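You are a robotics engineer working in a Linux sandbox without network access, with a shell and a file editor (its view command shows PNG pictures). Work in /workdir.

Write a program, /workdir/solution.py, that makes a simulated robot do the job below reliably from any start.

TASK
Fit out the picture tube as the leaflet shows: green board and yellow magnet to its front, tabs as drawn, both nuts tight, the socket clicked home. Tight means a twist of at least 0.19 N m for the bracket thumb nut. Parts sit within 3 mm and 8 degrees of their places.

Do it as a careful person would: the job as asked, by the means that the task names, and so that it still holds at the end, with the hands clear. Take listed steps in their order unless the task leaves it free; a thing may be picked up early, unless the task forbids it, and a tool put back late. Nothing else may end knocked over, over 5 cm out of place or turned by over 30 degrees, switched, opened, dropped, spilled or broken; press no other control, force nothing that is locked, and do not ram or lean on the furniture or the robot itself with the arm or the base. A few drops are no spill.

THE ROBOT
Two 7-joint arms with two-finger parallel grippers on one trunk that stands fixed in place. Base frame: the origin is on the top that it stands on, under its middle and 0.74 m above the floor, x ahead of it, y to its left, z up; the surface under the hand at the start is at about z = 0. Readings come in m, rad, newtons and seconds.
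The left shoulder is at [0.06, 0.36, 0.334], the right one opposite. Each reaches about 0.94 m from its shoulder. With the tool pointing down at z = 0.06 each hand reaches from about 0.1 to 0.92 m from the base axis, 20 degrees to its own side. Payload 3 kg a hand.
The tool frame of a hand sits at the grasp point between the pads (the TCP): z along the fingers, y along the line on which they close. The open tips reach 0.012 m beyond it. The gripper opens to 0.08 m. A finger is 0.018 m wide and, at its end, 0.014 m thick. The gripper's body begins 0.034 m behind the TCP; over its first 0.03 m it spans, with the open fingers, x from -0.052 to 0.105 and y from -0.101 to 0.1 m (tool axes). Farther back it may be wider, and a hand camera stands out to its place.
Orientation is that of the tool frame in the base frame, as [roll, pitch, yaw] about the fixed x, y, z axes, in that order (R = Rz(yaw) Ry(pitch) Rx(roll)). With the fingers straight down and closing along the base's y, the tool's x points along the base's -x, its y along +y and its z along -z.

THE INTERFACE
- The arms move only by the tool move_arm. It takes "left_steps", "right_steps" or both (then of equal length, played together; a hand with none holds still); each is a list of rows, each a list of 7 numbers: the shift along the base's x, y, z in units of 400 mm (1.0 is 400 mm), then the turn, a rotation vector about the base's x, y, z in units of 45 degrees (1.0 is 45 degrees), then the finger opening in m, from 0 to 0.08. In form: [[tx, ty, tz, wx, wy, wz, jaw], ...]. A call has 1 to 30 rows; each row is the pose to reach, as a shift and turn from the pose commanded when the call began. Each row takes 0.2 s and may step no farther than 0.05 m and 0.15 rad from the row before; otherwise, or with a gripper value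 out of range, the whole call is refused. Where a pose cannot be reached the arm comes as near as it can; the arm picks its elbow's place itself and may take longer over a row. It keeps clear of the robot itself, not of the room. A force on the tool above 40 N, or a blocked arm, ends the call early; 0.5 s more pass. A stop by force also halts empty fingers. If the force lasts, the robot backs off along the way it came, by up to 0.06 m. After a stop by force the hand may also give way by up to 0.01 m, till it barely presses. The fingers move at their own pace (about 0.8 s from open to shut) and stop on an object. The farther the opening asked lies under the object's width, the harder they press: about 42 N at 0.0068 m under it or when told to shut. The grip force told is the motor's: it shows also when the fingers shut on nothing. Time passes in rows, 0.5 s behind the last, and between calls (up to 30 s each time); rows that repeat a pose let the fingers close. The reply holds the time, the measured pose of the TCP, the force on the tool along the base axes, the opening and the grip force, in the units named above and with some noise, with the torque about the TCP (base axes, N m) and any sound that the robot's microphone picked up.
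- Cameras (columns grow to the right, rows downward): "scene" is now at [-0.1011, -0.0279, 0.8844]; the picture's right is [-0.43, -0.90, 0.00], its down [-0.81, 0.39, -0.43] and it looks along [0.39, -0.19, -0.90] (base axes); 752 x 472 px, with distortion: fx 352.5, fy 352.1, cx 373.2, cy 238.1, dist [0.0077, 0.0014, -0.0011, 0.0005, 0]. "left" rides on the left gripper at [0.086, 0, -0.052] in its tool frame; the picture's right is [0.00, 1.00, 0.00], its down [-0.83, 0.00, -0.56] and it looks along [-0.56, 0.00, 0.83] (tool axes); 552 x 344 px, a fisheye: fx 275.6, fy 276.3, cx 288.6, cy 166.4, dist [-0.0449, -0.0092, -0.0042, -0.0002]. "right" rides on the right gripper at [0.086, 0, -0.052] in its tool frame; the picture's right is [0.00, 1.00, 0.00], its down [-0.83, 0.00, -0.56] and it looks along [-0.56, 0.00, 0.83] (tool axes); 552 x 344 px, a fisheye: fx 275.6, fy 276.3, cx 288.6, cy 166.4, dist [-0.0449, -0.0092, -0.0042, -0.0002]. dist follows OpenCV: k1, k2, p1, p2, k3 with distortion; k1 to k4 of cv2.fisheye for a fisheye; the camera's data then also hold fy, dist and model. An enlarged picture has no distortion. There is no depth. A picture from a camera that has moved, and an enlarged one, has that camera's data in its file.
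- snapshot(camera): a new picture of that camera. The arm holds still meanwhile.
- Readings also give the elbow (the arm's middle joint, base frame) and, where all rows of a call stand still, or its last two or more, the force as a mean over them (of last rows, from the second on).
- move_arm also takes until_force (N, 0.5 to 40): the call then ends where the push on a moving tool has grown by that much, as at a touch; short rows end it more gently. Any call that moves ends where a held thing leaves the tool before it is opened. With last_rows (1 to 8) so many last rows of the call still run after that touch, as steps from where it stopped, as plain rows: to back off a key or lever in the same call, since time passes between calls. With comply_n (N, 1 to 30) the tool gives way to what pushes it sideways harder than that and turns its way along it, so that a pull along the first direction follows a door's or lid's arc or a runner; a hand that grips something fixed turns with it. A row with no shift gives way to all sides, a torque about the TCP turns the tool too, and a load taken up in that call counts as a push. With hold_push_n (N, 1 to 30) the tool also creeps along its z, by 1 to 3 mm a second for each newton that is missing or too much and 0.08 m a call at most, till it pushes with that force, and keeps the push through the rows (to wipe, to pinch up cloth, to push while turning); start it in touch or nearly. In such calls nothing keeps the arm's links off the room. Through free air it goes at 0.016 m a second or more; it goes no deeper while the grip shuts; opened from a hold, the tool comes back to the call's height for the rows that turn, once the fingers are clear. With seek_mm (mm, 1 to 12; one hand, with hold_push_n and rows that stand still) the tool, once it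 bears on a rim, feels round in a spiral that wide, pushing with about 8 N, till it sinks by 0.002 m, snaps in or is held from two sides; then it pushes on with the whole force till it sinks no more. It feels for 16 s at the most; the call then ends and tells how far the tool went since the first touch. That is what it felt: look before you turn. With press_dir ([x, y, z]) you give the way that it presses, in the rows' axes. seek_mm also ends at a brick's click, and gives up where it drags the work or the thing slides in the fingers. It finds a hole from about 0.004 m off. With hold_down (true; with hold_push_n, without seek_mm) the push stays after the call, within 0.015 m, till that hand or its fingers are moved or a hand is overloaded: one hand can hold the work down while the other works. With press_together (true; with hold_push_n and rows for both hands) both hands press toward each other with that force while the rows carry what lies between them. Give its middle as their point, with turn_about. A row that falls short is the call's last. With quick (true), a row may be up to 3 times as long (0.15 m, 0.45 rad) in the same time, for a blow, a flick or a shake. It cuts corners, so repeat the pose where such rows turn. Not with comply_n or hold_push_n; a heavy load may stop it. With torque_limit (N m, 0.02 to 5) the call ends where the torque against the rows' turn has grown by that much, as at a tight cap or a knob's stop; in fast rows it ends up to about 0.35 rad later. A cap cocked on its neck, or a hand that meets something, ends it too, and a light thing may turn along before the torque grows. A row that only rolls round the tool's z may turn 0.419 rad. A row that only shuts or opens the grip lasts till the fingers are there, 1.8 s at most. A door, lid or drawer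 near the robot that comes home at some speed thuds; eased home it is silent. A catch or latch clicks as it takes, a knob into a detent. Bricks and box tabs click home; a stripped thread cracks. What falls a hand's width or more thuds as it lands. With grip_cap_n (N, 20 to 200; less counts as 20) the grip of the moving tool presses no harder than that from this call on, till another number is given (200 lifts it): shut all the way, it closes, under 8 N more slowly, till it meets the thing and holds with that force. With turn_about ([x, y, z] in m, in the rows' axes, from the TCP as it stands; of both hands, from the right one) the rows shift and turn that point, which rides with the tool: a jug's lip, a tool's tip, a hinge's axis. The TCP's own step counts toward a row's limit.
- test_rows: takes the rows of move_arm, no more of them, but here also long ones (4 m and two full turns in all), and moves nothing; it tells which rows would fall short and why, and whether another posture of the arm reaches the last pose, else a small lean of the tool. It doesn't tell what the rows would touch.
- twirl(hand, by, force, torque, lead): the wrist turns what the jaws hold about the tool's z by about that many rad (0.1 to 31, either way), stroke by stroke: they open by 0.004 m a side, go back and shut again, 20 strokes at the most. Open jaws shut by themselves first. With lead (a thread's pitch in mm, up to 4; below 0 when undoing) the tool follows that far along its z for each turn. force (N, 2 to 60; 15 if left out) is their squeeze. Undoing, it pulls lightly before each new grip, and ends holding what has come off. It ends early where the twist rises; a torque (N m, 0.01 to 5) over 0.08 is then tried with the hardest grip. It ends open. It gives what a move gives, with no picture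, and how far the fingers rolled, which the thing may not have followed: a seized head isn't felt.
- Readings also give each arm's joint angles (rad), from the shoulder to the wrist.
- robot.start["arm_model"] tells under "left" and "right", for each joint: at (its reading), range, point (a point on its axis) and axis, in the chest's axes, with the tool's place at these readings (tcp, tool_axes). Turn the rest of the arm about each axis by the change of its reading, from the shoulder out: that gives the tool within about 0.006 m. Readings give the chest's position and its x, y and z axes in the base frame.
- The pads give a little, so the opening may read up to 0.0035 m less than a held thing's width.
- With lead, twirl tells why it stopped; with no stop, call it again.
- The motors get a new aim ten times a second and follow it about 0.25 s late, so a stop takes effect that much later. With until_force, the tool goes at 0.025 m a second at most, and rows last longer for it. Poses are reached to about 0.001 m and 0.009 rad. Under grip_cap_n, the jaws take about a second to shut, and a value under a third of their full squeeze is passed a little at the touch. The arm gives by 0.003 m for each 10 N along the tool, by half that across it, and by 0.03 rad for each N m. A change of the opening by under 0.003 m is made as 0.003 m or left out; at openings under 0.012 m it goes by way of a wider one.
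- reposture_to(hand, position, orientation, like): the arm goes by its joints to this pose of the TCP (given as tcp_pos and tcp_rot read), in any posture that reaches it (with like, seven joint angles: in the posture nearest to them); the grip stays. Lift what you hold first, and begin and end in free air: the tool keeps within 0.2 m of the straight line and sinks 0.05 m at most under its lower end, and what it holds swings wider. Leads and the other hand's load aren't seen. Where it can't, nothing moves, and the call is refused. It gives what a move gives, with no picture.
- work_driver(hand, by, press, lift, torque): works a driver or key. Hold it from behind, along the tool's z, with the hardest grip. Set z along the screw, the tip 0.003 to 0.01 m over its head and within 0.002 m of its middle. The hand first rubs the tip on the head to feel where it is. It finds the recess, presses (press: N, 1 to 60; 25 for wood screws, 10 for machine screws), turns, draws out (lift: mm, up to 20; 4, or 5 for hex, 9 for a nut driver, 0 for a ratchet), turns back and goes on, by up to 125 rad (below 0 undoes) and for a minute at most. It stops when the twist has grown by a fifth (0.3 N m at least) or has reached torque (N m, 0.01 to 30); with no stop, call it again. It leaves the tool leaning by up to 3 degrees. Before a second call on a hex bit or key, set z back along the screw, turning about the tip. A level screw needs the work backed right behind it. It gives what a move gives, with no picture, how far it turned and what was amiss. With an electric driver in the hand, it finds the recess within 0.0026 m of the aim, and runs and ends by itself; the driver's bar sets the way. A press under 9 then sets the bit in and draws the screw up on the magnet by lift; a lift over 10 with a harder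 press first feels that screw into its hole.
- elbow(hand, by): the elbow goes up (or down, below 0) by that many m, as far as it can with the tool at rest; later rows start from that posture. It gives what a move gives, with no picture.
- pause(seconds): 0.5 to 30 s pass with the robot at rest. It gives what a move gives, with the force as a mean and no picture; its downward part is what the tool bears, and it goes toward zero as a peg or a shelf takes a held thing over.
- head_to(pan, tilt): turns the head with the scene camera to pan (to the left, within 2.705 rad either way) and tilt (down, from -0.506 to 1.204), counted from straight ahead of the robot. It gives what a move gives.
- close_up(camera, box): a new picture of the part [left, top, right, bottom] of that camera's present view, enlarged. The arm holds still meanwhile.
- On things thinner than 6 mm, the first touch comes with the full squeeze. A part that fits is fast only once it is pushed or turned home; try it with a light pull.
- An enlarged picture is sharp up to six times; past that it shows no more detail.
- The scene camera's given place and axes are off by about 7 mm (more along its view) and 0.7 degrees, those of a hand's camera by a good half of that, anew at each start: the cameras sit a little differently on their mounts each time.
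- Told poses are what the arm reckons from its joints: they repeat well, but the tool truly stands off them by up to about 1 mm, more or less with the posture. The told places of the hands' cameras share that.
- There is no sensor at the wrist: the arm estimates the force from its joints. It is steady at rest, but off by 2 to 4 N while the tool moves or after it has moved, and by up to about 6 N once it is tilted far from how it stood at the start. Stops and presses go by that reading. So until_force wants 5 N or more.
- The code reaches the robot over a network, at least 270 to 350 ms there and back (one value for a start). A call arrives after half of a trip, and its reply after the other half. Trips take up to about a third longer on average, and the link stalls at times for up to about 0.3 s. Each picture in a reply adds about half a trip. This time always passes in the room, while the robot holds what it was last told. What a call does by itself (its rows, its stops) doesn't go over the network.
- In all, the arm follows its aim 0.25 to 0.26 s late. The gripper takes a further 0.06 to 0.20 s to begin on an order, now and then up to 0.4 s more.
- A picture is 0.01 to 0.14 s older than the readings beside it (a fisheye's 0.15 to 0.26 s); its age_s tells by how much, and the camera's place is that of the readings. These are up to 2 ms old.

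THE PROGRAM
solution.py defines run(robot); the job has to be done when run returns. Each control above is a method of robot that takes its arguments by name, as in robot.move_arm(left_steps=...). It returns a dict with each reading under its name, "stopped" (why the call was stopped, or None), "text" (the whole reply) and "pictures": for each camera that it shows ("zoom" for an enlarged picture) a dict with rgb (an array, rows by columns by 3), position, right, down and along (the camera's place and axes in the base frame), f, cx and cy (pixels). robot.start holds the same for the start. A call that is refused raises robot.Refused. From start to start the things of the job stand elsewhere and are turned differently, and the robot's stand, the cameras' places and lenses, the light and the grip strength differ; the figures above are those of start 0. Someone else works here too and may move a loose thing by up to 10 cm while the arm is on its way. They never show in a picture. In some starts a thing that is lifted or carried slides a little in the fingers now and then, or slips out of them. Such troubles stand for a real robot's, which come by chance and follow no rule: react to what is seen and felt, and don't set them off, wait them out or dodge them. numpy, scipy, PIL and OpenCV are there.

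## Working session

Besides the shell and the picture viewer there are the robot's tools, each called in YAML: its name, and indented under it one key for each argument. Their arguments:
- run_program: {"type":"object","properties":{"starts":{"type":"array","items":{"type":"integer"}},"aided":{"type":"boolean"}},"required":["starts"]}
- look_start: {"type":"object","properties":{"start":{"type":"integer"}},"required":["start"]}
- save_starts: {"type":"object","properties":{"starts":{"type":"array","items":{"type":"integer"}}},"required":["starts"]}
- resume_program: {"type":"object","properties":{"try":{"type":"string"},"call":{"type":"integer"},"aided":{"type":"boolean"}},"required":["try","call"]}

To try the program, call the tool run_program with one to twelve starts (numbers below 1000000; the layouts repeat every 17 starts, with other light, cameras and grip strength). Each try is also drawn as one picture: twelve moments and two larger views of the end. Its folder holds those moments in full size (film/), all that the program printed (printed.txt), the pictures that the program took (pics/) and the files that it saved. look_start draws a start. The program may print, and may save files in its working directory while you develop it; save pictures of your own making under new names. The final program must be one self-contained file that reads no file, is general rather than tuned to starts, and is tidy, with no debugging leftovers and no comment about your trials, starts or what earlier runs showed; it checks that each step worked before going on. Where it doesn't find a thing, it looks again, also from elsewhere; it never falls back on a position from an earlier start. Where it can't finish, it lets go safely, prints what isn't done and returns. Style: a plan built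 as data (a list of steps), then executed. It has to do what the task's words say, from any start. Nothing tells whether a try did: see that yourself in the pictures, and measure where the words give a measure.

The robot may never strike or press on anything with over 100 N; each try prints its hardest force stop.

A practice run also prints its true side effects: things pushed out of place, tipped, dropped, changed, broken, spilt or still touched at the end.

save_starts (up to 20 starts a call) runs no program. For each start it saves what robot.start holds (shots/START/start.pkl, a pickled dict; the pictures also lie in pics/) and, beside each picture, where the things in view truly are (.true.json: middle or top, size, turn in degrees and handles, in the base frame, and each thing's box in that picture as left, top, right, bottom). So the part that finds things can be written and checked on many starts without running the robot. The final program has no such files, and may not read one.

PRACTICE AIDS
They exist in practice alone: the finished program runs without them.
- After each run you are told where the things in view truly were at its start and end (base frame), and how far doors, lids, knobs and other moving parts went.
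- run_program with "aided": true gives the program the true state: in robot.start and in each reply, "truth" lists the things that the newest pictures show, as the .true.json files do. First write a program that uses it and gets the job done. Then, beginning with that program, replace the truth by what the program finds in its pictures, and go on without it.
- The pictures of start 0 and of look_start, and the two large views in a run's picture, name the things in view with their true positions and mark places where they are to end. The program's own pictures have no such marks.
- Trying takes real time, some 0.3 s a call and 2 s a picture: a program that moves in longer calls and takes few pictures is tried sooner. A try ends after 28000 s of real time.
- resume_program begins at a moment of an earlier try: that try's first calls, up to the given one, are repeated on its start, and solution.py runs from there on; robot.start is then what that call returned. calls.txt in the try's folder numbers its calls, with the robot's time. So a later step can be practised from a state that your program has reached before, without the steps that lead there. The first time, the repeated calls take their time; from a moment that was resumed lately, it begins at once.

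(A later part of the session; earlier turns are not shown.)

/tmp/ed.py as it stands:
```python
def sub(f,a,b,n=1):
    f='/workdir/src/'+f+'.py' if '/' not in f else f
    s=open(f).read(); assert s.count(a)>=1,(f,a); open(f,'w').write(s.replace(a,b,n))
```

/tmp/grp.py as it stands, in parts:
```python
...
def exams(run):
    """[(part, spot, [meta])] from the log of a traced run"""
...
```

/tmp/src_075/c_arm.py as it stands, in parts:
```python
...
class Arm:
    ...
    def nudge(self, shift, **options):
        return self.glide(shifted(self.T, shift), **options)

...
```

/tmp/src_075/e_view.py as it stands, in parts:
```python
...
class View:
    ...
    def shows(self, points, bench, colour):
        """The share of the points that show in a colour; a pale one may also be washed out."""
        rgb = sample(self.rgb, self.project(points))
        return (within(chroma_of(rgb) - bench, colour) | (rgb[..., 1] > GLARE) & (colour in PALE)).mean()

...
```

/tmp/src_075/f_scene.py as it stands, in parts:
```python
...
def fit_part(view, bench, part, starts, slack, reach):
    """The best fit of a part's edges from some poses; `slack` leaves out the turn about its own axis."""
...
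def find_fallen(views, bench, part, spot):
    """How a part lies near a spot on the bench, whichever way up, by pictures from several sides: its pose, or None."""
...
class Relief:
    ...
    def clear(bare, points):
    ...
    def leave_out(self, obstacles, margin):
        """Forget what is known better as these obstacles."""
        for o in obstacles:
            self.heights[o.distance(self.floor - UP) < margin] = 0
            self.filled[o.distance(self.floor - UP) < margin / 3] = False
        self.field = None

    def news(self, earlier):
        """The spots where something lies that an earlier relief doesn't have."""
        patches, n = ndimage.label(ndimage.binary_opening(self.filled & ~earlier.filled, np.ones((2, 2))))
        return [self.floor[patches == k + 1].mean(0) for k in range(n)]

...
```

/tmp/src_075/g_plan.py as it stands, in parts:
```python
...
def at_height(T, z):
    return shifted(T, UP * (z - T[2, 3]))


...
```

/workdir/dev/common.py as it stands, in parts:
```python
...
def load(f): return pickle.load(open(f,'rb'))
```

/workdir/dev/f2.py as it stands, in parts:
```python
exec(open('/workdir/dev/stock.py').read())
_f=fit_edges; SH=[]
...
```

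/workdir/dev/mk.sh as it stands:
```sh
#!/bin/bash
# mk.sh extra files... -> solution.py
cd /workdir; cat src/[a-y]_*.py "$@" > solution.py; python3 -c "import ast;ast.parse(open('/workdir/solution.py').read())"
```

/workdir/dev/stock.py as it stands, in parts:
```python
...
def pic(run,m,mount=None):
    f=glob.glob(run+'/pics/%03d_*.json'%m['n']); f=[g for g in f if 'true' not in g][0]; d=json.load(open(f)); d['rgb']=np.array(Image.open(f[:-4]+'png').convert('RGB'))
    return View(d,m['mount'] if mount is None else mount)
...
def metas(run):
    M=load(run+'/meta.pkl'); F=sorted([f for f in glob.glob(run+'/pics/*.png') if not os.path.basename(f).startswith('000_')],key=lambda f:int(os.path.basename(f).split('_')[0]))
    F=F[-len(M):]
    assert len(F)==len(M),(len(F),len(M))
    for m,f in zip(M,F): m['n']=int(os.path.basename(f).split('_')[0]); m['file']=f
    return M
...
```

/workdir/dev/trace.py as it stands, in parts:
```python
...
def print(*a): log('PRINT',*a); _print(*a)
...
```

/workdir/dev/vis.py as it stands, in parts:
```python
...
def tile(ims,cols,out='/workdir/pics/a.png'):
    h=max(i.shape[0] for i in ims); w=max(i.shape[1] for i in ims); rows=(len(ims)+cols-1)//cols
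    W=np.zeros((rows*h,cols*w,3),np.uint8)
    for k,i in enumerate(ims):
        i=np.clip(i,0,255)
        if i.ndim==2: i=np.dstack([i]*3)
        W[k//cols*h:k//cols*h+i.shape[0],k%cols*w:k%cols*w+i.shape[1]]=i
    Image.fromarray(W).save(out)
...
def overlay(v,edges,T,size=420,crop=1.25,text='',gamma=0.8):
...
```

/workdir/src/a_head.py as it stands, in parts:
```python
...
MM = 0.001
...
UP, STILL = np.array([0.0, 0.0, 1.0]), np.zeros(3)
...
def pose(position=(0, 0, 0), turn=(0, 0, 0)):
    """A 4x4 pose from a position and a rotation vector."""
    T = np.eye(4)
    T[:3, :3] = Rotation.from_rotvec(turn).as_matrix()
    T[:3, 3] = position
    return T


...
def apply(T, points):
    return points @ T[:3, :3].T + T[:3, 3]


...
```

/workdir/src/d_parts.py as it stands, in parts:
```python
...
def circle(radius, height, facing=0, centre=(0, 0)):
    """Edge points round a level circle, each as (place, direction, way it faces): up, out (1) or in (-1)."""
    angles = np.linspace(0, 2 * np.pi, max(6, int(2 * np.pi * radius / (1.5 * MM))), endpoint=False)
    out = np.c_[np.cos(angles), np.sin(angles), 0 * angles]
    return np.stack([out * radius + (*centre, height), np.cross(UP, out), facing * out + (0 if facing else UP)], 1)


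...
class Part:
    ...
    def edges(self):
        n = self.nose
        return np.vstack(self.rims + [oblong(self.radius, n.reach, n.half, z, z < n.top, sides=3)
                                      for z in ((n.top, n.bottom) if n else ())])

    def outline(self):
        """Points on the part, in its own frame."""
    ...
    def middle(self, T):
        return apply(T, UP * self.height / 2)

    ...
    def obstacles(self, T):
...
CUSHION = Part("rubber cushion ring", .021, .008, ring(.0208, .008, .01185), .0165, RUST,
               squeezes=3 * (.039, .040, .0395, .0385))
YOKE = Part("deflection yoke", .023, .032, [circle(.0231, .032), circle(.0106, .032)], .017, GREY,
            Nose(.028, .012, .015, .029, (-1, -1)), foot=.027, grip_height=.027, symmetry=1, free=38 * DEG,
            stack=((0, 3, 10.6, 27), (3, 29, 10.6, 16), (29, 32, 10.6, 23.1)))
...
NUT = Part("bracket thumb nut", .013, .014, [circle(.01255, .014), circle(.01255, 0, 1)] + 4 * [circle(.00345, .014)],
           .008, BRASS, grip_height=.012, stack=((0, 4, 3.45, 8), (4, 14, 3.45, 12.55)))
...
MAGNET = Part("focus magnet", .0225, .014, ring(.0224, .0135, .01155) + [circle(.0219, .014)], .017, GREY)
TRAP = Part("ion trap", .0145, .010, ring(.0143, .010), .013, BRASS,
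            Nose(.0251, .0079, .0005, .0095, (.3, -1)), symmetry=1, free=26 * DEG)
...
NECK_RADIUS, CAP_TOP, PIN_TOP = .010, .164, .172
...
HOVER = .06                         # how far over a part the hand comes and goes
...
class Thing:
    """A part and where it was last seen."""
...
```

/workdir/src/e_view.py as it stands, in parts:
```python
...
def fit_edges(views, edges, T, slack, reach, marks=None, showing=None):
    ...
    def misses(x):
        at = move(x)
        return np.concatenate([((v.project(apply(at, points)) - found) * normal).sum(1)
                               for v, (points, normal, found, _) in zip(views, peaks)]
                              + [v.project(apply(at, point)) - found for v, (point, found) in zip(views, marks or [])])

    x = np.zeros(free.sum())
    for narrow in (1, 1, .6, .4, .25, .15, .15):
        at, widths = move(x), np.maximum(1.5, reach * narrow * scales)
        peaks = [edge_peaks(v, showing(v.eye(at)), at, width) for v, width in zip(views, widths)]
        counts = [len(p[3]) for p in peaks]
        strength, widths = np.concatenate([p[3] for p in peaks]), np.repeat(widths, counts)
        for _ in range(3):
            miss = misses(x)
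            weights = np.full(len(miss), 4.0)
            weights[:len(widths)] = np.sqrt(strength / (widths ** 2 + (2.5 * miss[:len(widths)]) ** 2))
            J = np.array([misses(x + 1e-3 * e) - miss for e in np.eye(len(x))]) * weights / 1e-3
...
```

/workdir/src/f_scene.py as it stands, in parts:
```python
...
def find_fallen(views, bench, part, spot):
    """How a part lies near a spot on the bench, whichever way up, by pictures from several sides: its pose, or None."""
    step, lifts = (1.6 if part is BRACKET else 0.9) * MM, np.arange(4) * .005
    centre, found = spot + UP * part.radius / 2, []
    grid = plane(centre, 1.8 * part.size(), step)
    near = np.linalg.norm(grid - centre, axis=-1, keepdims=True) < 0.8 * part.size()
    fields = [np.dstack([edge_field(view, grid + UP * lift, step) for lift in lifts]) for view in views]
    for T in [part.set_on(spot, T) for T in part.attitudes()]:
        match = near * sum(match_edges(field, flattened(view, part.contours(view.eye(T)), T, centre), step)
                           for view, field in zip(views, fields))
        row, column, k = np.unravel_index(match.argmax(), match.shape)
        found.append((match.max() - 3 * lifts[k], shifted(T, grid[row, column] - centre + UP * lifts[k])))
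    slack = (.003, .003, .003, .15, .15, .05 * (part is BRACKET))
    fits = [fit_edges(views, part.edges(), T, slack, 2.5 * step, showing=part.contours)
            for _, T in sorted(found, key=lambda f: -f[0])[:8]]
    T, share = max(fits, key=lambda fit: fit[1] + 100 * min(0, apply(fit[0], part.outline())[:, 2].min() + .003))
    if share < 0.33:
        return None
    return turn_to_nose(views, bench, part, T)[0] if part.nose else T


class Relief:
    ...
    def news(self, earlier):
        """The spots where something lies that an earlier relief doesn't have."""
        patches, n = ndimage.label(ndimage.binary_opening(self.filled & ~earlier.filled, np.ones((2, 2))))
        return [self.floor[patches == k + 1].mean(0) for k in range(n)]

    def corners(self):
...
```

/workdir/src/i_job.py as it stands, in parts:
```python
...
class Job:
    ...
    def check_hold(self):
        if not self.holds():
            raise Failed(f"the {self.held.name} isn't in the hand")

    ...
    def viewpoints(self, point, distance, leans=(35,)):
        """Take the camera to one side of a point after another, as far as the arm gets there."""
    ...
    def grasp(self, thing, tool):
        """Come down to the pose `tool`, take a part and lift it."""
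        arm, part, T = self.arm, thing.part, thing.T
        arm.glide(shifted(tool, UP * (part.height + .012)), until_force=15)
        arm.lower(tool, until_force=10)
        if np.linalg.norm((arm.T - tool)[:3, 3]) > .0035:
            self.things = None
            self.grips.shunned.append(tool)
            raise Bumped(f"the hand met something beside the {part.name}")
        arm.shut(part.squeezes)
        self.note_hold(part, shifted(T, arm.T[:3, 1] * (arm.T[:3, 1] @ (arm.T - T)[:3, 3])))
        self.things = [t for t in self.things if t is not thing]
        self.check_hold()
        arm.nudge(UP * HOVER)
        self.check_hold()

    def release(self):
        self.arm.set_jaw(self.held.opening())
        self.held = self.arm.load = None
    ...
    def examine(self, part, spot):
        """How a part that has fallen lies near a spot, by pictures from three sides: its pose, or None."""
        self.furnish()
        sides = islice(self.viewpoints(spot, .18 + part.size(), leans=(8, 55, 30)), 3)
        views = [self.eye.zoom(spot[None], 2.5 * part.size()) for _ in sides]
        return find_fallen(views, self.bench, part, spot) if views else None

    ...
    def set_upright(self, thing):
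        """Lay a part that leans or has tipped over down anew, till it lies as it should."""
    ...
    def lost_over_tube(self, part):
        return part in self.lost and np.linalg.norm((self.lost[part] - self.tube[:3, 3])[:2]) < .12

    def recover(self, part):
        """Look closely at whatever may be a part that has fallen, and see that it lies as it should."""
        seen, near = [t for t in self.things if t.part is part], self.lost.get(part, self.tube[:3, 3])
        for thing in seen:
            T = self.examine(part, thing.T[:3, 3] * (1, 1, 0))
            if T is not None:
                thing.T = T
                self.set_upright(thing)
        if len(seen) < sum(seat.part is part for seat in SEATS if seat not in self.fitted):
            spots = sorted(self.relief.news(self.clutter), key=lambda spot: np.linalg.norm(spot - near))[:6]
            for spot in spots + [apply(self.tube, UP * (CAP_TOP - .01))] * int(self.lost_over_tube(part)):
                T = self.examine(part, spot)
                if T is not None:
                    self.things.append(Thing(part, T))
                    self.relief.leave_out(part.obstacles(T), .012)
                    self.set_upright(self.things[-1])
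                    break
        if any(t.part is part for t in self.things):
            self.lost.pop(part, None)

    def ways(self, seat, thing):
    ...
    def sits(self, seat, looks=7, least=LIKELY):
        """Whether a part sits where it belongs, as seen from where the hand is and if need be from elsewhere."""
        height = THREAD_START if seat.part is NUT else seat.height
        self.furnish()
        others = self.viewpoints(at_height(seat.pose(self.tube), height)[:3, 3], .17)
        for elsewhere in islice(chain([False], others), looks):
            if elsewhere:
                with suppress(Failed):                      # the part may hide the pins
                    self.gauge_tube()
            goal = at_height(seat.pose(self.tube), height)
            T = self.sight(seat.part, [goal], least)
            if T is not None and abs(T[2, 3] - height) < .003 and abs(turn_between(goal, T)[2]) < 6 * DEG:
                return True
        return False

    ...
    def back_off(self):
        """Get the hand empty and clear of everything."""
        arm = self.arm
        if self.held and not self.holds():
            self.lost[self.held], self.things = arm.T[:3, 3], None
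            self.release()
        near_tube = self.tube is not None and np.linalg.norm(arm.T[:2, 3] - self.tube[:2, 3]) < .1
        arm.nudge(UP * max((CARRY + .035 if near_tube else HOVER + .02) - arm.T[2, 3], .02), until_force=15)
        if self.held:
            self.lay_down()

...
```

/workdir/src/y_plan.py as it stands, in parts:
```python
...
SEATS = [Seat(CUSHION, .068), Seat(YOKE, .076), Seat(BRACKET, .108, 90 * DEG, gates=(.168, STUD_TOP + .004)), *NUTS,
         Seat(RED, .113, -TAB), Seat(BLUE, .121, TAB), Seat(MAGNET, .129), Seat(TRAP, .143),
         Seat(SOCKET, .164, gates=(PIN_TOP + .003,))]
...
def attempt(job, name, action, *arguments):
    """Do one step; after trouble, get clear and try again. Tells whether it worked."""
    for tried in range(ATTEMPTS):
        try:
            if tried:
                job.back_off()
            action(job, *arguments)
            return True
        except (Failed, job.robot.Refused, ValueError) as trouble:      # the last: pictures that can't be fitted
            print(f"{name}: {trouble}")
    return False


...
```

```bash
cd /workdir; python3 - <<'E'
exec(open('/tmp/ed.py').read())
sub('e_view',"np.maximum(1.5, reach * narrow * scales)","np.clip(reach * narrow * scales, 1.5, 60)")
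E
OMP_NUM_THREADS=1 python3 /tmp/s1.py
```

```text
('blue centring ring', True) 20 share [0.55 0.6  0.66 0.73] col [0.69 0.69 0.71 0.74] dz [-0.4  0.7]
('bracket thumb nut', True) 43 share [0.68 0.72 0.75 0.85] col [0.87 1.   1.   1.  ] dz [-2.9  0.1]
('deflection yoke', True) 31 share [0.7  0.74 0.79 0.86] col [0.92 0.97 0.99 1.  ] dz [-0.8  0.6]
('focus magnet', True) 20 share [0.61 0.64 0.7  0.76] col [0.84 0.95 1.   1.  ] dz [-0.   1.4]
('ion trap', True) 20 share [0.66 0.67 0.73 0.78] col [0.94 0.98 1.   1.  ] dz [-1.5  0.9]
('neck socket', True) 20 share [0.78 0.81 0.85 0.89] col [1. 1. 1. 1.] dz [0.1 1.1]
('red centring ring', False) 33 share [0. 0. 0. 0.] col [0.   0.26 0.77 1.  ] dz [-2.6  2.6]
('red centring ring', True) 29 share [0.   0.55 0.62 0.71] col [0.66 0.68 0.69 1.  ] dz [-0.9  1.2]
('rubber cushion ring', False) 22 share [0.   0.12 0.22 0.37] col [0.   0.29 0.53 0.72] dz [-3.2  1.6]
('rubber cushion ring', True) 35 share [0.33 0.52 0.56 0.61] col [0.48 0.7  0.72 0.77] dz [0.8 4.8]
('yoke bracket', False) 3 share [0.17 0.17 0.17 0.22] col [0.92 0.93 1.   1.  ] dz [-1.8  1.6]
('yoke bracket', True) 30 share [0.51 0.59 0.62 0.67] col [0.93 0.95 1.   1.  ] dz [-1.   0.9]
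('rubber cushion ring', True, np.float64(0.582402345289448), np.float64(0.7088607594936709), np.float64(4.816542710603167), '078_start2009', 75)
('rubber cushion ring', True, np.float64(0.3518525301691787), np.float64(0.4810126582278481), np.float64(2.1133048803371053), '078_start2009', 80)
('rubber cushion ring', True, np.float64(0.32929081969830426), np.float64(0.5063291139240507), np.float64(0.7821236656390812), '078_start2009', 85)
```

```bash
cd /workdir; cat > /tmp/s2.py <<'E'
exec(open('/workdir/dev/stock.py').read())
ims=[]
for run,ns in (('/workdir/runs/078_start2009',(75,80,85)),):
  for m in metas(run):
    if m['n'] in ns:
        v=pic(run,m); goal=SEATS[0].pose(m['tube']); T,share=fit_part(v,m['bench'],CUSHION,[goal],(.001,.001,.003,0,0),2*MM)
        ims+=[overlay(v,CUSHION.edges()[:0+1],T,crop=1.25) if 0 else overlay(v,CUSHION.edges(),T,text='fit %.2f'%share,gamma=.6),overlay(v,CUSHION.edges(),goal,text='goal',gamma=.6)]
tile(ims[::2]+ims[1::2],3)
E
OMP_NUM_THREADS=1 python3 /tmp/s2.py
```

```text
(no output)
```

View /workdir/pics/a.png

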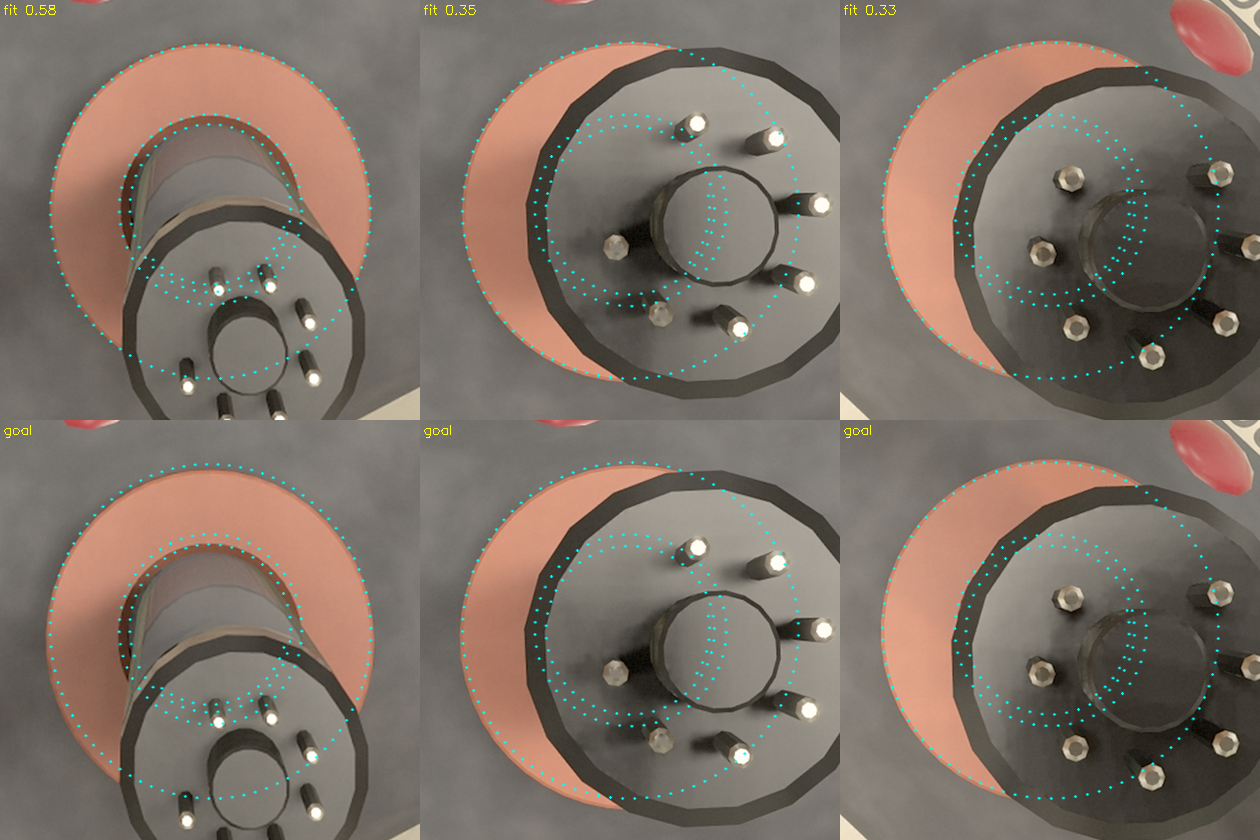

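```bash
cd /workdir; for s in 2008 2001; do echo "=== $s"; grep -v "^   #\|cpu\|     fit \|^free_spots\|^map_b\|^look_r\|^ways\|^places" runs/078_start$s/log.txt | sed -n '/SABOTAGE bracket/,/^thread/p' | grep -v "^  -> [a-x]" | cut -c1-170 | head -40; done
```

```text
=== 2008
SABOTAGE bracket bench
lay_down
place_to_lay
   REFUSED reposture_to it found no way there; nothing moved [0.65, -0.37, -0.74, 2.35, -1.05, 0.7, -1.47]
release
PRINT fit the yoke bracket: laid on the bench
back_off
fit yoke bracket
fetch yoke bracket
pick yoke bracket(380.0 -280.0 14.0) az -89.5 tilt 0.0 score 0.233 side 0 lean 40 slide -0.072
approach yoke bracket(380.0 -280.0 14.0) az -89.5 tilt 0.0 (379.4 -206.1 21.3) az -89.5 tilt 140.0 0.054 (257.8 -524.1 187.3) az 90.1 tilt 140.0
look_at yoke bracket(380.0 -280.0 14.0) az -89.5 tilt 0.0
     sightings yoke bracket ['0.36 (383.0 -269.9 14.0) az 91.7 tilt 0.0', '0.36 (379.3 -270.1 13.9) az 91.7 tilt 0.0']
     sightings yoke bracket ['0.39 (381.9 -275.5 13.2) az 91.6 tilt 0.0', '0.38 (382.1 -284.7 13.2) az 91.6 tilt 0.0']
     sightings yoke bracket ['0.38 (382.4 -274.9 13.4) az 91.5 tilt 0.0', '0.38 (379.5 -274.8 14.0) az 91.6 tilt 0.0']
PRINT fit the yoke bracket: the yoke bracket isn't where it was
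back_off
fit yoke bracket
fetch yoke bracket
take_stock
  -> yoke bracket(379.9 -279.6 0.0) az 91.7 tilt 0.0 truth ([0.38, -0.279, 0.003], -88.0)
lay_anew yoke bracket(379.9 -279.6 0.0) az 91.7 tilt 0.0
grasp yoke bracket(379.9 -279.6 0.0) az 91.7 tilt 0.0 (379.9 -279.8 12.7) az 91.7 tilt 175.0
lay_down
place_to_lay
release
pick yoke bracket(229.0 -593.2 14.0) az 11.1 tilt 0.0 score 0.162 side 0 lean 30 slide -0.060
approach yoke bracket(229.0 -593.2 14.0) az 11.1 tilt 0.0 (168.6 -605.0 21.6) az 11.1 tilt 150.0 0.054 (257.8 -511.7 187.6) az 90.1 tilt 150.0
look_at yoke bracket(229.0 -593.2 14.0) az 11.1 tilt 0.0
     sightings yoke bracket ['0.81 (229.6 -593.4 13.5) az 11.0 tilt 0.0', '0.53 (221.6 -595.0 12.3) az 11.0 tilt 0.0']
grasp yoke bracket(229.6 -593.4 14.0) az 11.0 tilt 0.0 (169.2 -605.2 21.6) az 11.0 tilt 150.0
   REFUSED reposture_to it found no way there; nothing moved [0.97, 0.15, -1.85, 2.28, -1.34, -0.07, -2.56]
thread yoke bracket (257.6 -450.2 108.0) az 90.1 tilt 0.0 [0. 0.]
=== 2001
SABOTAGE bracket bench
lay_down
place_to_lay
release
PRINT fit the yoke bracket: laid on the bench
back_off
fit yoke bracket
fetch yoke bracket
pick yoke bracket(420.0 -60.0 14.0) az -59.9 tilt 0.0 score 0.116 side 0 lean 40 slide -0.072
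approach yoke bracket(420.0 -60.0 14.0) az -59.9 tilt 0.0 (382.9 4.0 21.3) az -59.9 tilt 140.0 0.054 (257.0 -276.9 187.3) az -89.9 tilt 140.0
look_at yoke bracket(420.0 -60.0 14.0) az -59.9 tilt 0.0
     sightings yoke bracket ['0.39 (418.7 -52.4 13.3) az 120.0 tilt 0.0', '0.37 (424.7 -62.8 13.7) az 120.0 tilt 0.0']
     sightings yoke bracket ['0.40 (420.4 -56.1 13.1) az 120.0 tilt 0.0', '0.39 (424.9 -63.8 12.9) az 120.1 tilt 0.0']
     sightings yoke bracket ['0.38 (420.0 -55.9 13.2) az 119.9 tilt 0.0', '0.38 (424.7 -64.0 13.5) az 119.9 tilt 0.0']
PRINT fit the yoke bracket: the yoke bracket isn't where it was
back_off
fit yoke bracket
fetch yoke bracket
take_stock
  -> yoke bracket(420.5 -60.7 0.0) az 119.9 tilt 0.0 truth ([0.421, -0.06, 0.003], 120.0)
lay_anew yoke bracket(420.5 -60.7 0.0) az 119.9 tilt 0.0
grasp yoke bracket(420.5 -60.7 0.0) az 119.9 tilt 0.0 (420.7 -61.0 12.7) az 119.9 tilt 175.0
lay_down
place_to_lay
release
pick yoke bracket(420.0 -60.0 0.0) az -150.0 tilt 0.0 score 0.088 side 0 lean 40 slide -0.066
approach yoke bracket(420.0 -60.0 0.0) az -150.0 tilt 0.0 (361.2 -94.0 16.0) az 30.0 tilt 140.0 0.054 (257.0 -282.9 196.0) az -89.9 tilt 140.0
look_at yoke bracket(420.0 -60.0 0.0) az -150.0 tilt 0.0
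     sightings yoke bracket ['0.71 (419.8 -60.3 -0.5) az 30.0 tilt 0.0', '0.52 (412.3 -64.5 -2.6) az 30.1 tilt 0.0']
grasp yoke bracket(419.8 -60.3 0.0) az 30.0 tilt 0.0 (361.0 -94.2 16.0) az 30.0 tilt 140.0
thread yoke bracket (257.1 -350.8 108.0) az -89.9 tilt 0.0 [0. 0.]
```

```bash
cd /workdir; python3 - <<'E'
exec(open('/tmp/ed.py').read())
sub('f_scene','''    if share < 0.33:
        return None
''','''    body = apply(T, circle(part.radius - .002, part.height / 2)[:, 0])
    if share < 0.3 or np.median([view.shows(body, bench, part.colour) for view in views]) < 0.5:
        return None
''')
sub('f_scene','''        """The spots where something lies that an earlier relief doesn't have."""
        patches, n = ndimage.label(ndimage.binary_opening(self.filled & ~earlier.filled, np.ones((2, 2))))
''','''        """The spots where something lies that an earlier relief doesn't have."""
        new = self.filled & ~ndimage.binary_dilation(earlier.filled, iterations=2)
        patches, n = ndimage.label(ndimage.binary_opening(new, np.ones((2, 2))))
''')
sub('i_job','''        return find_fallen(views, self.bench, part, spot) if views else None''','''        return find_fallen(views, self.bench, part, spot) if len(views) > 1 else None''')
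sub('i_job','''            spots = sorted(self.relief.news(self.clutter), key=lambda spot: np.linalg.norm(spot - near))[:6]
            for spot in spots + [apply(self.tube, UP * (CAP_TOP - .01))] * int(self.lost_over_tube(part)):
                T = self.examine(part, spot)
                if T is not None:
                    self.things.append(Thing(part, T))
                    self.relief.leave_out(part.obstacles(T), .012)
                    self.set_upright(self.things[-1])
                    break
        if any(t.part is part for t in self.things):
            self.lost.pop(part, None)
''','''            spots = sorted(self.relief.news(self.clutter), key=lambda spot: np.linalg.norm(spot - near))[:5]
            for spot in [apply(self.tube, UP * (CAP_TOP - .016))] * int(self.lost_over_tube(part)) + spots:
                T = self.examine(part, spot)
                if T is not None and (spot[2] or apply(T, part.outline())[:, 2].min() < max(part.lies_at) + .008):
                    self.things.append(Thing(part, T))
                    self.relief.leave_out(part.obstacles(T), .012)
                    return self.set_upright(self.things[-1])
''')
sub('i_job','''        arm.nudge(UP * HOVER)
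        self.check_hold()

    def release''','''        arm.nudge(UP * HOVER)
        self.check_hold()
        self.lost.pop(part, None)

    def release''')
sub('i_job','''            self.lost[self.held], self.things = arm.T[:3, 3], None
''','''            self.lost.setdefault(self.held, arm.T[:3, 3])
            self.things = None
''')
sub('i_job','''        others = self.viewpoints(at_height(seat.pose(self.tube), height)[:3, 3], .17)''','''        others = self.viewpoints(at_height(seat.pose(self.tube), height)[:3, 3], .22, leans=(8, 55, 30))''')
sub('y_plan','''        except (Failed, job.robot.Refused, ValueError) as trouble:      # the last: pictures that can't be fitted
''','''        except Exception as trouble:                        # a check that failed, a refused call, a picture that can't be fitted
''')
E
grep -n "except Exception" -A2 src/y_plan.py; grep -n "def reach" -B1 -A45 src/c_arm.py; grep -n "def way_to_right" -A25 src/g_plan.py
```

```text
29:        except Exception as trouble:                        # a check that failed, a refused call, a picture that can't be fitted
30-            print(f"{name}: {trouble}")
31-    return False
166-
167:    def reach(self, poses, onward=None):
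168-        """Go to the first of `poses`, in a posture from which the others follow and that suits the pose `onward`."""
169-        hand = hand_points(max(self.jaw, self.width))
170-        nears = [] if onward is None else self.course([onward], hand)
171-        found = [(score + min(more, EASY), joints) for more, near in nears or [(0, self.joints)]
172-                 for score, joints in self.course(poses, hand, near)]
173-        for _, joints in sorted(found, key=lambda f: -f[0])[:4]:
174-            try:
175-                return self.travel(joints)
176-            except NoWay:
177-                continue
178-        raise NoWay("the arm can't get there")
244:    def way_to_right(self, part, T):
245-        """The best pose of the tool to take a part that leans or has tipped over, so that it can be set upright."""
246-        turns = azimuth_of(T[:3, 0 if part is BRACKET else 2]) + np.arange(0, 360, 5) * DEG
247-        slides = np.linspace(-.072, .072, 15) if part is BRACKET else (0,)
248-        free, options = max(part.free, 12 * DEG), []
249-        for turn, lean in product(turns, LOW_LEANS):
250-            to_nose, _, askew = np.arcsin(0.999 * abs(tool_pose(STILL, turn, lean)[:3, 1] @ T[:3, :3]))
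251-            for slide, aside in product(slides, (0, -.004, .004)) if to_nose < free and askew < 30 * DEG else ():
252-                pads = apply(T, np.array([slide, 0, max(part.grip_height, part.height / 2)]))
253-                tool = off_bench(tool_pose(pads, turn, lean) @ pose((0, aside, -PAD_MIDDLE)), part.opening())
254-                flaws = (2 * righting_lean(np.linalg.inv(T) @ tool)[1], 2 * askew, (to_nose / free) ** 2,
255-                         0.5 * abs(lean - 10 * DEG), 50 * (tool[2, 3] - pads[2]), 4 * abs(slide), 50 * abs(aside))
256-                options.append((np.exp(-sum(flaws)), tool))
257-        best = Choice()
258-        for worth, tool in sorted(options, key=lambda option: -option[0]):
259-            score = worth * EASY > best.score and worth * min(EASY, self.at_bench(tool, part.opening()))
260-            if score > best.score:
261-                best = Choice(score, start=tool)
262-        return best
263-
264-    def way_to_drag(self, part, T):
265-        """For a part that is hard to take, the best way to draw it into more room by one open finger on its top.
266-
267-        The choice holds the tool's first and last pose.
268-        """
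269-        space, top, best = self.arm.space, T[:3, 3] + UP * part.height, Choice()
```

```bash
cd /workdir; python3 - <<'E'
exec(open('/tmp/ed.py').read())
sub('y_plan','''        except Exception as trouble:                        # a check that failed, a refused call, a picture that can't be fitted
''','''        except Exception as trouble:                        # a failed check, a refused call or a useless picture
''')
E
cat > /tmp/g5.py <<'E'
exec(open('/workdir/dev/stock.py').read())
D=load('/tmp/exams.pkl'); k=int(sys.argv[1])
_f=fit_edges; FITS=[]
def fit_edges(*a,**k):
    r=_f(*a,**k); FITS.append(r); return r
jobs=[(i,None) for i in (22,27,28,45,47,51,15,38,63,65,0,77)]+[(i,p) for i in (30,31,32) for p in (YOKE,MAGNET,NUT,TRAP)]
for i,p in jobs[k::2]:
    run,name,spot,t,ms=D[i]; part=p or PARTS[name]; views=[pic(run,m) for m in ms]; FITS.clear()
    if spot[2]: spot=spot-UP*.006
    T=find_fallen(views,ms[0]['bench'],part,spot)
    print(i,part.name,'%.2f'%max(f[1] for f in FITS),None if T is None else 'low %.0f tilt %.0f/%s off %.0f'%(1000*(apply(T,part.outline())[:,2].min()-spot[2]),np.degrees(np.arccos(T[2,2])),t['tilt'],1000*np.linalg.norm(part.middle(T)-t['centre'])),flush=True)
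E
time (OMP_NUM_THREADS=1 python3 /tmp/g5.py 0 & OMP_NUM_THREADS=1 python3 /tmp/g5.py 1; wait)
```

```text
22 red centring ring 0.46 low -2 tilt 21/29 off 7
27 red centring ring 0.50 low -4 tilt 29/29 off 7
28 red centring ring 0.52 low -5 tilt 28/29 off 7
45 red centring ring 0.57 low -4 tilt 28/29 off 7
47 red centring ring 0.45 low -6 tilt 31/29 off 7
51 red centring ring 0.46 low -5 tilt 29/29 off 7
15 rubber cushion ring 0.53 low 0 tilt 30/30 off 1
38 rubber cushion ring 0.59 low 3 tilt 15/15 off 1
63 neck socket 0.49 low -1 tilt 88/90 off 1
65 neck socket 0.68 low -1 tilt 176/180 off 1
0 neck socket 0.36 low 3 tilt 91/90 off 4
77 neck socket 0.47 low -0 tilt 90/90 off 1
30 focus magnet 0.32 None
30 ion trap 0.34 None
31 focus magnet 0.33 None
30 deflection yoke 0.15 None
31 ion trap 0.33 low 21 tilt 94/0 off 304
30 bracket thumb nut 0.31 low 9 tilt 109/0 off 369
32 focus magnet 0.32 None
32 ion trap 0.35 low -1 tilt 85/0 off 378
31 deflection yoke 0.20 None
31 bracket thumb nut 0.27 None
32 deflection yoke 0.16 None
32 bracket thumb nut 0.34 low 11 tilt 107/0 off 364
real	2m9.400s
user	3m26.586s
sys	0m0.355s
```

```bash
cd /workdir; dev/mk.sh dev/log.py dev/trace.py dev/x5.py
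```

```text
(no output)
```

run_program:
  starts: [2009,2015,2013]
  aided: true

```text
start 2009: the program ran to its end; ended at 491 s after 244 calls; force stops 0; side effects: none; picture: runs/079_start2009/film.png
truly, at the start (base frame, m): rubber cushion ring middle [0.195, -0.255, 0.004], turned -76.0 degrees; deflection yoke middle [0.393, -0.436, 0.016], turned 155.0 degrees; yoke bracket middle [0.28, -0.535, 0.017], turned 0.0 degrees; red centring ring middle [0.059, -0.113, 0.004], turned -63.0 degrees; blue centring ring middle [0.426, -0.275, 0.004], turned -93.0 degrees; focus magnet middle [0.246, -0.079, 0.007], turned -59.0 degrees; ion trap middle [0.345, -0.148, 0.005], turned 108.0 degrees; bracket thumb nut middle [0.226, -0.591, 0.007], turned -68.0 degrees; bracket thumb nut middle [0.159, -0.621, 0.007], turned -60.0 degrees; neck socket middle [0.405, -0.545, 0.009], turned -57.0 degrees; turret leaflet middle [0.564, 0.23, 0.133], turned -90.0 degrees; picture tube middle [0.257, -0.4, 0.086], turned -90.0 degrees; bracket rest middle [0.28, -0.535, 0.007], turned -90.0 degrees; picture tube leaflet middle [0.602, -0.439, 0.133], turned -94.0 degrees; tall glass tube middle [0.229, -0.698, 0.053], turned -90.0 degrees; detent star middle [0.32, 0.01, 0.006], turned -90.0 degrees
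truly, at the end (base frame, m): deflection yoke middle [0.256, -0.4, 0.092], turned -90.0 degrees; yoke bracket middle [0.258, -0.4, 0.111], turned -90.0 degrees; red centring ring middle [0.252, -0.394, 0.117], turned -135.0 degrees; blue centring ring middle [0.426, -0.275, 0.004], turned -93.0 degrees; focus magnet middle [0.246, -0.079, 0.007], turned -59.0 degrees; ion trap middle [0.396, -0.068, 0.005], turned 99.0 degrees; bracket thumb nut middle [0.226, -0.591, 0.007], turned -68.0 degrees; neck socket middle [0.405, -0.545, 0.009], turned -57.0 degrees; picture tube middle [0.257, -0.4, 0.086], turned -90.0 degrees; green channel strip middle [0.324, 0.39, 0.039], turned -90.0 degrees; brown channel strip middle [0.324, 0.35, 0.039], turned -90.0 degrees; bracket rest middle [0.28, -0.535, 0.007], turned -90.0 degrees; white channel strip middle [0.274, 0.39, 0.039], turned -90.0 degrees; red channel strip middle [0.274, 0.35, 0.039], turned -90.0 degrees; turret leaflet middle [0.564, 0.23, 0.133], turned -90.0 degrees; teal channel strip middle [0.224, 0.39, 0.039], turned -90.0 degrees
{'rubber cushion ring': 'drop', 'deflection yoke': '', 'yoke bracket': 'drop', 'red centring ring': 'drop'}
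fit the rubber cushion ring: the rubber cushion ring isn't in the hand
fit the yoke bracket: the yoke bracket isn't in the hand
fit the red centring ring: the red centring ring isn't in the hand
The picture tube is fitted out.

start 2015: the program ran to its end; ended at 833 s after 369 calls; force stops 0; side effects: none; picture: runs/079_start2015/film.png
truly, at the start (base frame, m): rubber cushion ring middle [0.117, -0.044, 0.004], turned 128.0 degrees; deflection yoke middle [0.272, -0.212, 0.016], turned 73.0 degrees; yoke bracket middle [0.35, -0.484, 0.017], turned 13.0 degrees; red centring ring middle [0.375, -0.24, 0.004], turned 98.0 degrees; blue centring ring middle [0.183, -0.198, 0.004], turned 128.0 degrees; focus magnet middle [0.261, -0.136, 0.007], turned -96.0 degrees; ion trap middle [0.355, -0.16, 0.005], turned 87.0 degrees; bracket thumb nut middle [0.205, -0.553, 0.007], turned -107.0 degrees; bracket thumb nut middle [0.257, -0.571, 0.007], turned -87.0 degrees; neck socket middle [0.236, -0.5, 0.009], turned 95.0 degrees; picture tube leaflet middle [0.588, -0.283, 0.133], turned -88.0 degrees; bracket rest middle [0.35, -0.484, 0.007], turned -77.0 degrees; picture tube middle [0.257, -0.35, 0.086], turned -90.0 degrees; tall glass tube middle [0.229, -0.648, 0.053], turned -90.0 degrees; yellow coil can middle [0.177, -0.648, 0.037], turned -90.0 degrees; detent star middle [0.32, 0.06, 0.006], turned -90.0 degrees
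truly, at the end (base frame, m): deflection yoke middle [0.256, -0.35, 0.092], turned -90.0 degrees; yoke bracket middle [0.256, -0.349, 0.111], turned 90.0 degrees; red centring ring middle [0.253, -0.345, 0.117], turned -138.0 degrees; blue centring ring middle [0.183, -0.198, 0.004], turned 128.0 degrees; focus magnet middle [0.261, -0.136, 0.007], turned -96.0 degrees; ion trap middle [0.355, -0.16, 0.005], turned 87.0 degrees; bracket thumb nut middle [0.205, -0.553, 0.007], turned -107.0 degrees; bracket thumb nut middle [0.257, -0.571, 0.007], turned -87.0 degrees; neck socket middle [0.236, -0.5, 0.009], turned 95.0 degrees; picture tube middle [0.257, -0.35, 0.086], turned -90.0 degrees; brown channel strip middle [0.324, 0.4, 0.039], turned -90.0 degrees; turret leaflet middle [0.564, 0.28, 0.133], turned -90.0 degrees; green channel strip middle [0.324, 0.44, 0.039], turned -90.0 degrees; red channel strip middle [0.274, 0.4, 0.039], turned -90.0 degrees; bracket rest middle [0.35, -0.484, 0.007], turned -77.0 degrees; white channel strip middle [0.274, 0.44, 0.039], turned -90.0 degrees
{'rubber cushion ring': 'top', 'deflection yoke': '', 'yoke bracket': 'drop', 'red centring ring': ''}
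fit the rubber cushion ring: the rubber cushion ring isn't in the hand
fit the yoke bracket: the yoke bracket isn't in the hand
fit the yoke bracket: the yoke bracket lies otherwise than it seemed
fit the yoke bracket: the yoke bracket lies otherwise than it seemed
fit the yoke bracket: the yoke bracket lies otherwise than it seemed
fit the yoke bracket: the yoke bracket lies otherwise than it seemed
The picture tube is fitted out.

start 2013: the program ran to its end; ended at 646 s after 305 calls; force stops 0; side effects: none; picture: runs/079_start2013/film.png
truly, at the start (base frame, m): rubber cushion ring middle [0.169, -0.179, 0.004], turned 70.0 degrees; deflection yoke middle [0.381, -0.324, 0.016], turned 122.0 degrees; yoke bracket middle [0.28, -0.485, 0.017], turned 3.0 degrees; red centring ring middle [0.284, -0.072, 0.004], turned 180.0 degrees; blue centring ring middle [0.352, -0.031, 0.004], turned 162.0 degrees; focus magnet middle [0.225, -0.087, 0.007], turned -78.0 degrees; ion trap middle [0.381, -0.16, 0.005], turned 165.0 degrees; bracket thumb nut middle [0.087, -0.496, 0.007], turned -66.0 degrees; bracket thumb nut middle [0.196, -0.554, 0.007], turned 15.0 degrees; neck socket middle [0.361, -0.548, 0.009], turned -91.0 degrees; picture tube leaflet middle [0.558, -0.398, 0.133], turned -82.0 degrees; picture tube middle [0.257, -0.35, 0.086], turned -90.0 degrees; bracket rest middle [0.28, -0.485, 0.007], turned -87.0 degrees; turret leaflet middle [0.564, 0.28, 0.133], turned -90.0 degrees; tall glass tube middle [0.229, -0.648, 0.053], turned -90.0 degrees; detent star middle [0.32, 0.06, 0.006], turned -90.0 degrees
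truly, at the end (base frame, m): deflection yoke middle [0.256, -0.35, 0.092], turned -91.0 degrees; yoke bracket middle [0.256, -0.35, 0.111], turned -90.0 degrees; red centring ring middle [0.253, -0.345, 0.117], turned -139.0 degrees; blue centring ring middle [0.352, -0.031, 0.004], turned 162.0 degrees; focus magnet middle [0.225, -0.087, 0.007], turned -78.0 degrees; ion trap middle [0.381, -0.16, 0.005], turned 165.0 degrees; bracket thumb nut middle [0.087, -0.496, 0.007], turned -66.0 degrees; bracket thumb nut middle [0.196, -0.554, 0.007], turned 15.0 degrees; neck socket middle [0.361, -0.548, 0.009], turned -91.0 degrees; picture tube middle [0.257, -0.35, 0.086], turned -90.0 degrees; brown channel strip middle [0.324, 0.4, 0.039], turned -90.0 degrees; turret leaflet middle [0.564, 0.28, 0.133], turned -90.0 degrees; green channel strip middle [0.324, 0.44, 0.039], turned -90.0 degrees; bracket rest middle [0.28, -0.485, 0.007], turned -87.0 degrees; red channel strip middle [0.274, 0.4, 0.039], turned -90.0 degrees; white channel strip middle [0.274, 0.44, 0.039], turned -90.0 degrees
{'rubber cushion ring': 'drop', 'deflection yoke': '', 'yoke bracket': 'back', 'red centring ring': 'top'}
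fit the rubber cushion ring: the rubber cushion ring isn't in the hand
fit the yoke bracket: back to the rest
fit the red centring ring: the red centring ring isn't in the hand
The picture tube is fitted out.
```

```bash
cd /workdir; grep -v "^   #\|cpu\|     fit \|^free_spots\|^map_b\|^look_r\|^ways\|^places" runs/079_start2015/log.txt | sed -n '/SABOTAGE bracket/,/^thread/p' | grep -v "^  -> [a-x]" | cut -c1-190 | head -90; grep -n "def take" -A14 src/g_plan.py;  grep -n "def direct" -A22 src/g_plan.py
```

```text
SABOTAGE bracket drop
PRINT fit the yoke bracket: the yoke bracket isn't in the hand
back_off
release
fit yoke bracket
fetch yoke bracket
take_stock
  -> yoke bracket(345.4 -483.2 14.0) az 64.2 tilt 0.0 truth ([0.346, -0.485, 0.017], 64.0)
recover yoke bracket
examine yoke bracket [ 0.3454 -0.4832  0.    ]
set_upright yoke bracket(345.5 -485.3 14.3) az 64.2 tilt 1.0
look_at yoke bracket(345.5 -485.3 14.0) az 64.2 tilt 0.0
     sightings yoke bracket ['0.69 (345.8 -485.5 14.4) az 64.1 tilt 0.0', '0.55 (342.8 -493.2 12.2) az 64.1 tilt 0.0']
pick yoke bracket(345.8 -485.5 14.0) az 64.1 tilt 0.0 score 0.060 side 0 lean 40 slide -0.072
approach yoke bracket(345.8 -485.5 14.0) az 64.1 tilt 0.0 (378.1 -419.0 21.3) az -115.9 tilt 140.0 0.054 (256.8 -276.0 187.3) az -90.1 tilt 140.0
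look_at yoke bracket(345.8 -485.5 14.0) az 64.1 tilt 0.0
     sightings yoke bracket ['0.67 (345.0 -483.9 14.2) az 64.3 tilt 0.0', '0.54 (348.6 -476.2 11.8) az 64.3 tilt 0.0']
PRINT fit the yoke bracket: the yoke bracket lies otherwise than it seemed
back_off
fit yoke bracket
fetch yoke bracket
recover yoke bracket
examine yoke bracket [ 0.345  -0.4839  0.    ]
set_upright yoke bracket(344.7 -483.2 12.9) az 64.4 tilt 1.2
look_at yoke bracket(344.8 -483.2 14.0) az 64.4 tilt 0.0
     sightings yoke bracket ['0.69 (345.9 -485.5 14.2) az 64.1 tilt 0.0', '0.55 (349.9 -478.8 12.0) az 64.1 tilt 0.0']
pick yoke bracket(345.9 -485.5 14.0) az 64.1 tilt 0.0 score 0.062 side 0 lean 40 slide -0.072
approach yoke bracket(345.9 -485.5 14.0) az 64.1 tilt 0.0 (378.2 -419.0 21.3) az -115.9 tilt 140.0 0.054 (256.8 -276.0 187.3) az -90.1 tilt 140.0
look_at yoke bracket(345.9 -485.5 14.0) az 64.1 tilt 0.0
     sightings yoke bracket ['0.66 (344.7 -484.0 14.0) az 64.2 tilt 0.0', '0.52 (348.3 -476.4 11.7) az 64.3 tilt 0.0']
PRINT fit the yoke bracket: the yoke bracket lies otherwise than it seemed
back_off
fit yoke bracket
fetch yoke bracket
recover yoke bracket
examine yoke bracket [ 0.3447 -0.484   0.    ]
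set_upright yoke bracket(345.6 -485.3 13.9) az 64.2 tilt 1.0
look_at yoke bracket(345.6 -485.4 14.0) az 64.2 tilt 0.0
     sightings yoke bracket ['0.68 (345.7 -485.6 14.2) az 64.1 tilt 0.0', '0.54 (349.8 -478.9 11.9) az 64.1 tilt 0.0']
pick yoke bracket(345.7 -485.6 14.0) az 64.1 tilt 0.0 score 0.059 side 0 lean 40 slide -0.072
approach yoke bracket(345.7 -485.6 14.0) az 64.1 tilt 0.0 (378.0 -419.1 21.3) az -115.9 tilt 140.0 0.054 (256.8 -276.0 187.3) az -90.1 tilt 140.0
look_at yoke bracket(345.7 -485.6 14.0) az 64.1 tilt 0.0
     sightings yoke bracket ['0.66 (344.9 -484.1 14.0) az 64.3 tilt 0.0', '0.53 (340.7 -492.9 11.6) az 64.3 tilt 0.0']
PRINT fit the yoke bracket: the yoke bracket lies otherwise than it seemed
back_off
fit yoke bracket
fetch yoke bracket
recover yoke bracket
examine yoke bracket [ 0.3449 -0.4841  0.    ]
set_upright yoke bracket(345.7 -485.3 13.8) az 64.2 tilt 0.7
look_at yoke bracket(345.7 -485.4 14.0) az 64.2 tilt 0.0
     sightings yoke bracket ['0.68 (345.6 -485.4 14.0) az 64.1 tilt 0.0', '0.55 (349.8 -478.5 11.7) az 64.1 tilt 0.0']
pick yoke bracket(345.6 -485.4 14.0) az 64.1 tilt 0.0 score 0.058 side 0 lean 40 slide -0.072
approach yoke bracket(345.6 -485.4 14.0) az 64.1 tilt 0.0 (378.0 -418.9 21.3) az -115.9 tilt 140.0 0.054 (256.8 -276.0 187.3) az -90.1 tilt 140.0
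look_at yoke bracket(345.6 -485.4 14.0) az 64.1 tilt 0.0
     sightings yoke bracket ['0.66 (345.1 -483.9 14.2) az 64.2 tilt 0.0', '0.54 (341.8 -490.6 11.6) az 64.3 tilt 0.0']
PRINT fit the yoke bracket: the yoke bracket lies otherwise than it seemed
back_off
fit yoke bracket
fetch yoke bracket
recover yoke bracket
examine yoke bracket [ 0.3451 -0.4839  0.    ]
set_upright yoke bracket(344.7 -483.0 13.0) az 64.3 tilt 1.7
look_at yoke bracket(344.8 -483.0 14.0) az 64.3 tilt 0.0
     sightings yoke bracket ['0.66 (345.1 -483.3 13.0) az 64.3 tilt 0.0', '0.49 (349.0 -476.4 11.0) az 64.3 tilt 0.0']
pick yoke bracket(345.1 -483.3 14.0) az 64.3 tilt 0.0 score 0.045 side 0 lean 30 slide -0.072
approach yoke bracket(345.1 -483.3 14.0) az 64.3 tilt 0.0 (377.0 -417.1 21.6) az -115.7 tilt 150.0 0.054 (256.8 -276.4 187.6) az -90.1 tilt 150.0
look_at yoke bracket(345.1 -483.3 14.0) az 64.3 tilt 0.0
     sightings yoke bracket ['0.68 (345.1 -483.1 13.9) az 64.3 tilt 0.0', '0.54 (348.4 -476.2 11.4) az 64.3 tilt 0.0']
grasp yoke bracket(345.1 -483.1 14.0) az -115.7 tilt 0.0 (376.9 -416.9 21.6) az -115.7 tilt 150.0
thread yoke bracket (256.7 -349.9 108.0) az -90.1 tilt 0.0 [0. 0.]
144:    def take(self, part, T, grip):
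145-        """How easily the hand takes a part, and nothing else with it."""
146-        tool = T @ grip.tool_on(part)
147-        score = self.at_bench(tool, grip.opening(part))
148-        return score if score and self.arm.space.hand_gaps(tool[None], hand_points(2 * part.radius))[0][0] > MM else 0
149-
150-    def room_for(self, part, T):
151-        return nearest(self.arm.space.room, apply(T, part.outline())[None] + UP * .006)[0] > .005
152-
153-    @staticmethod
154-    def way_in(seat, goal, tool, tube):
155-        """The tool's poses from beside the neck down to the seat."""
156-        heights = np.linspace(CARRY, lowest(seat, tool) + .006, 3)
157-        return [T @ tool for T in [beside(seat.part, goal, tool, tube)] + [at_height(goal, z) for z in heights]]
158-
175:    def direct(self, part, T, fits):
176-        """The best of `fits` in which the part can be taken from T."""
177-        best, tried = Choice(), set()
178-        for fit in fits:
179-            if fit.score > best.score and fit.grip not in tried:
180-                tried.add(fit.grip)
181-                for start in alike(part, T):
182-                    ease = self.take(part, start, fit.grip)
183-                    score = min(fit.score, ease) + 0.01 * ease
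184-                    if score > best.score:
185-                        best = replace(fit, score=score, start=start)
186-        return best
187-
188-    def any_takes(self, part, T):
189-        """The best few of all grips in which the part can be taken from T."""
190-        slides = (-.07, -.062, .062, .07) + (0,) * int(T[2, 3] == 0) if part is BRACKET else (0,)
191-        grips = [Grip(side * DEG, lean * DEG, slide, T[2, 3], aside * MM) for side in range(0, 360, 10)
192-                 for lean in (-30, -20, -10, 0, 10, 20, 35, 45, 50, 55) for slide in slides
193-                 for aside in (0, -6, 6, -12, 12, -20, 20, -27, 27)]
194-        rated = []
195-        for grip in sorted([grip for grip in grips if grip.suits(part)], key=lambda grip: -grip.plainness()):
196-            if sum(score > EASY * grip.plainness() for score, _ in rated) >= 8:
197-                break
```

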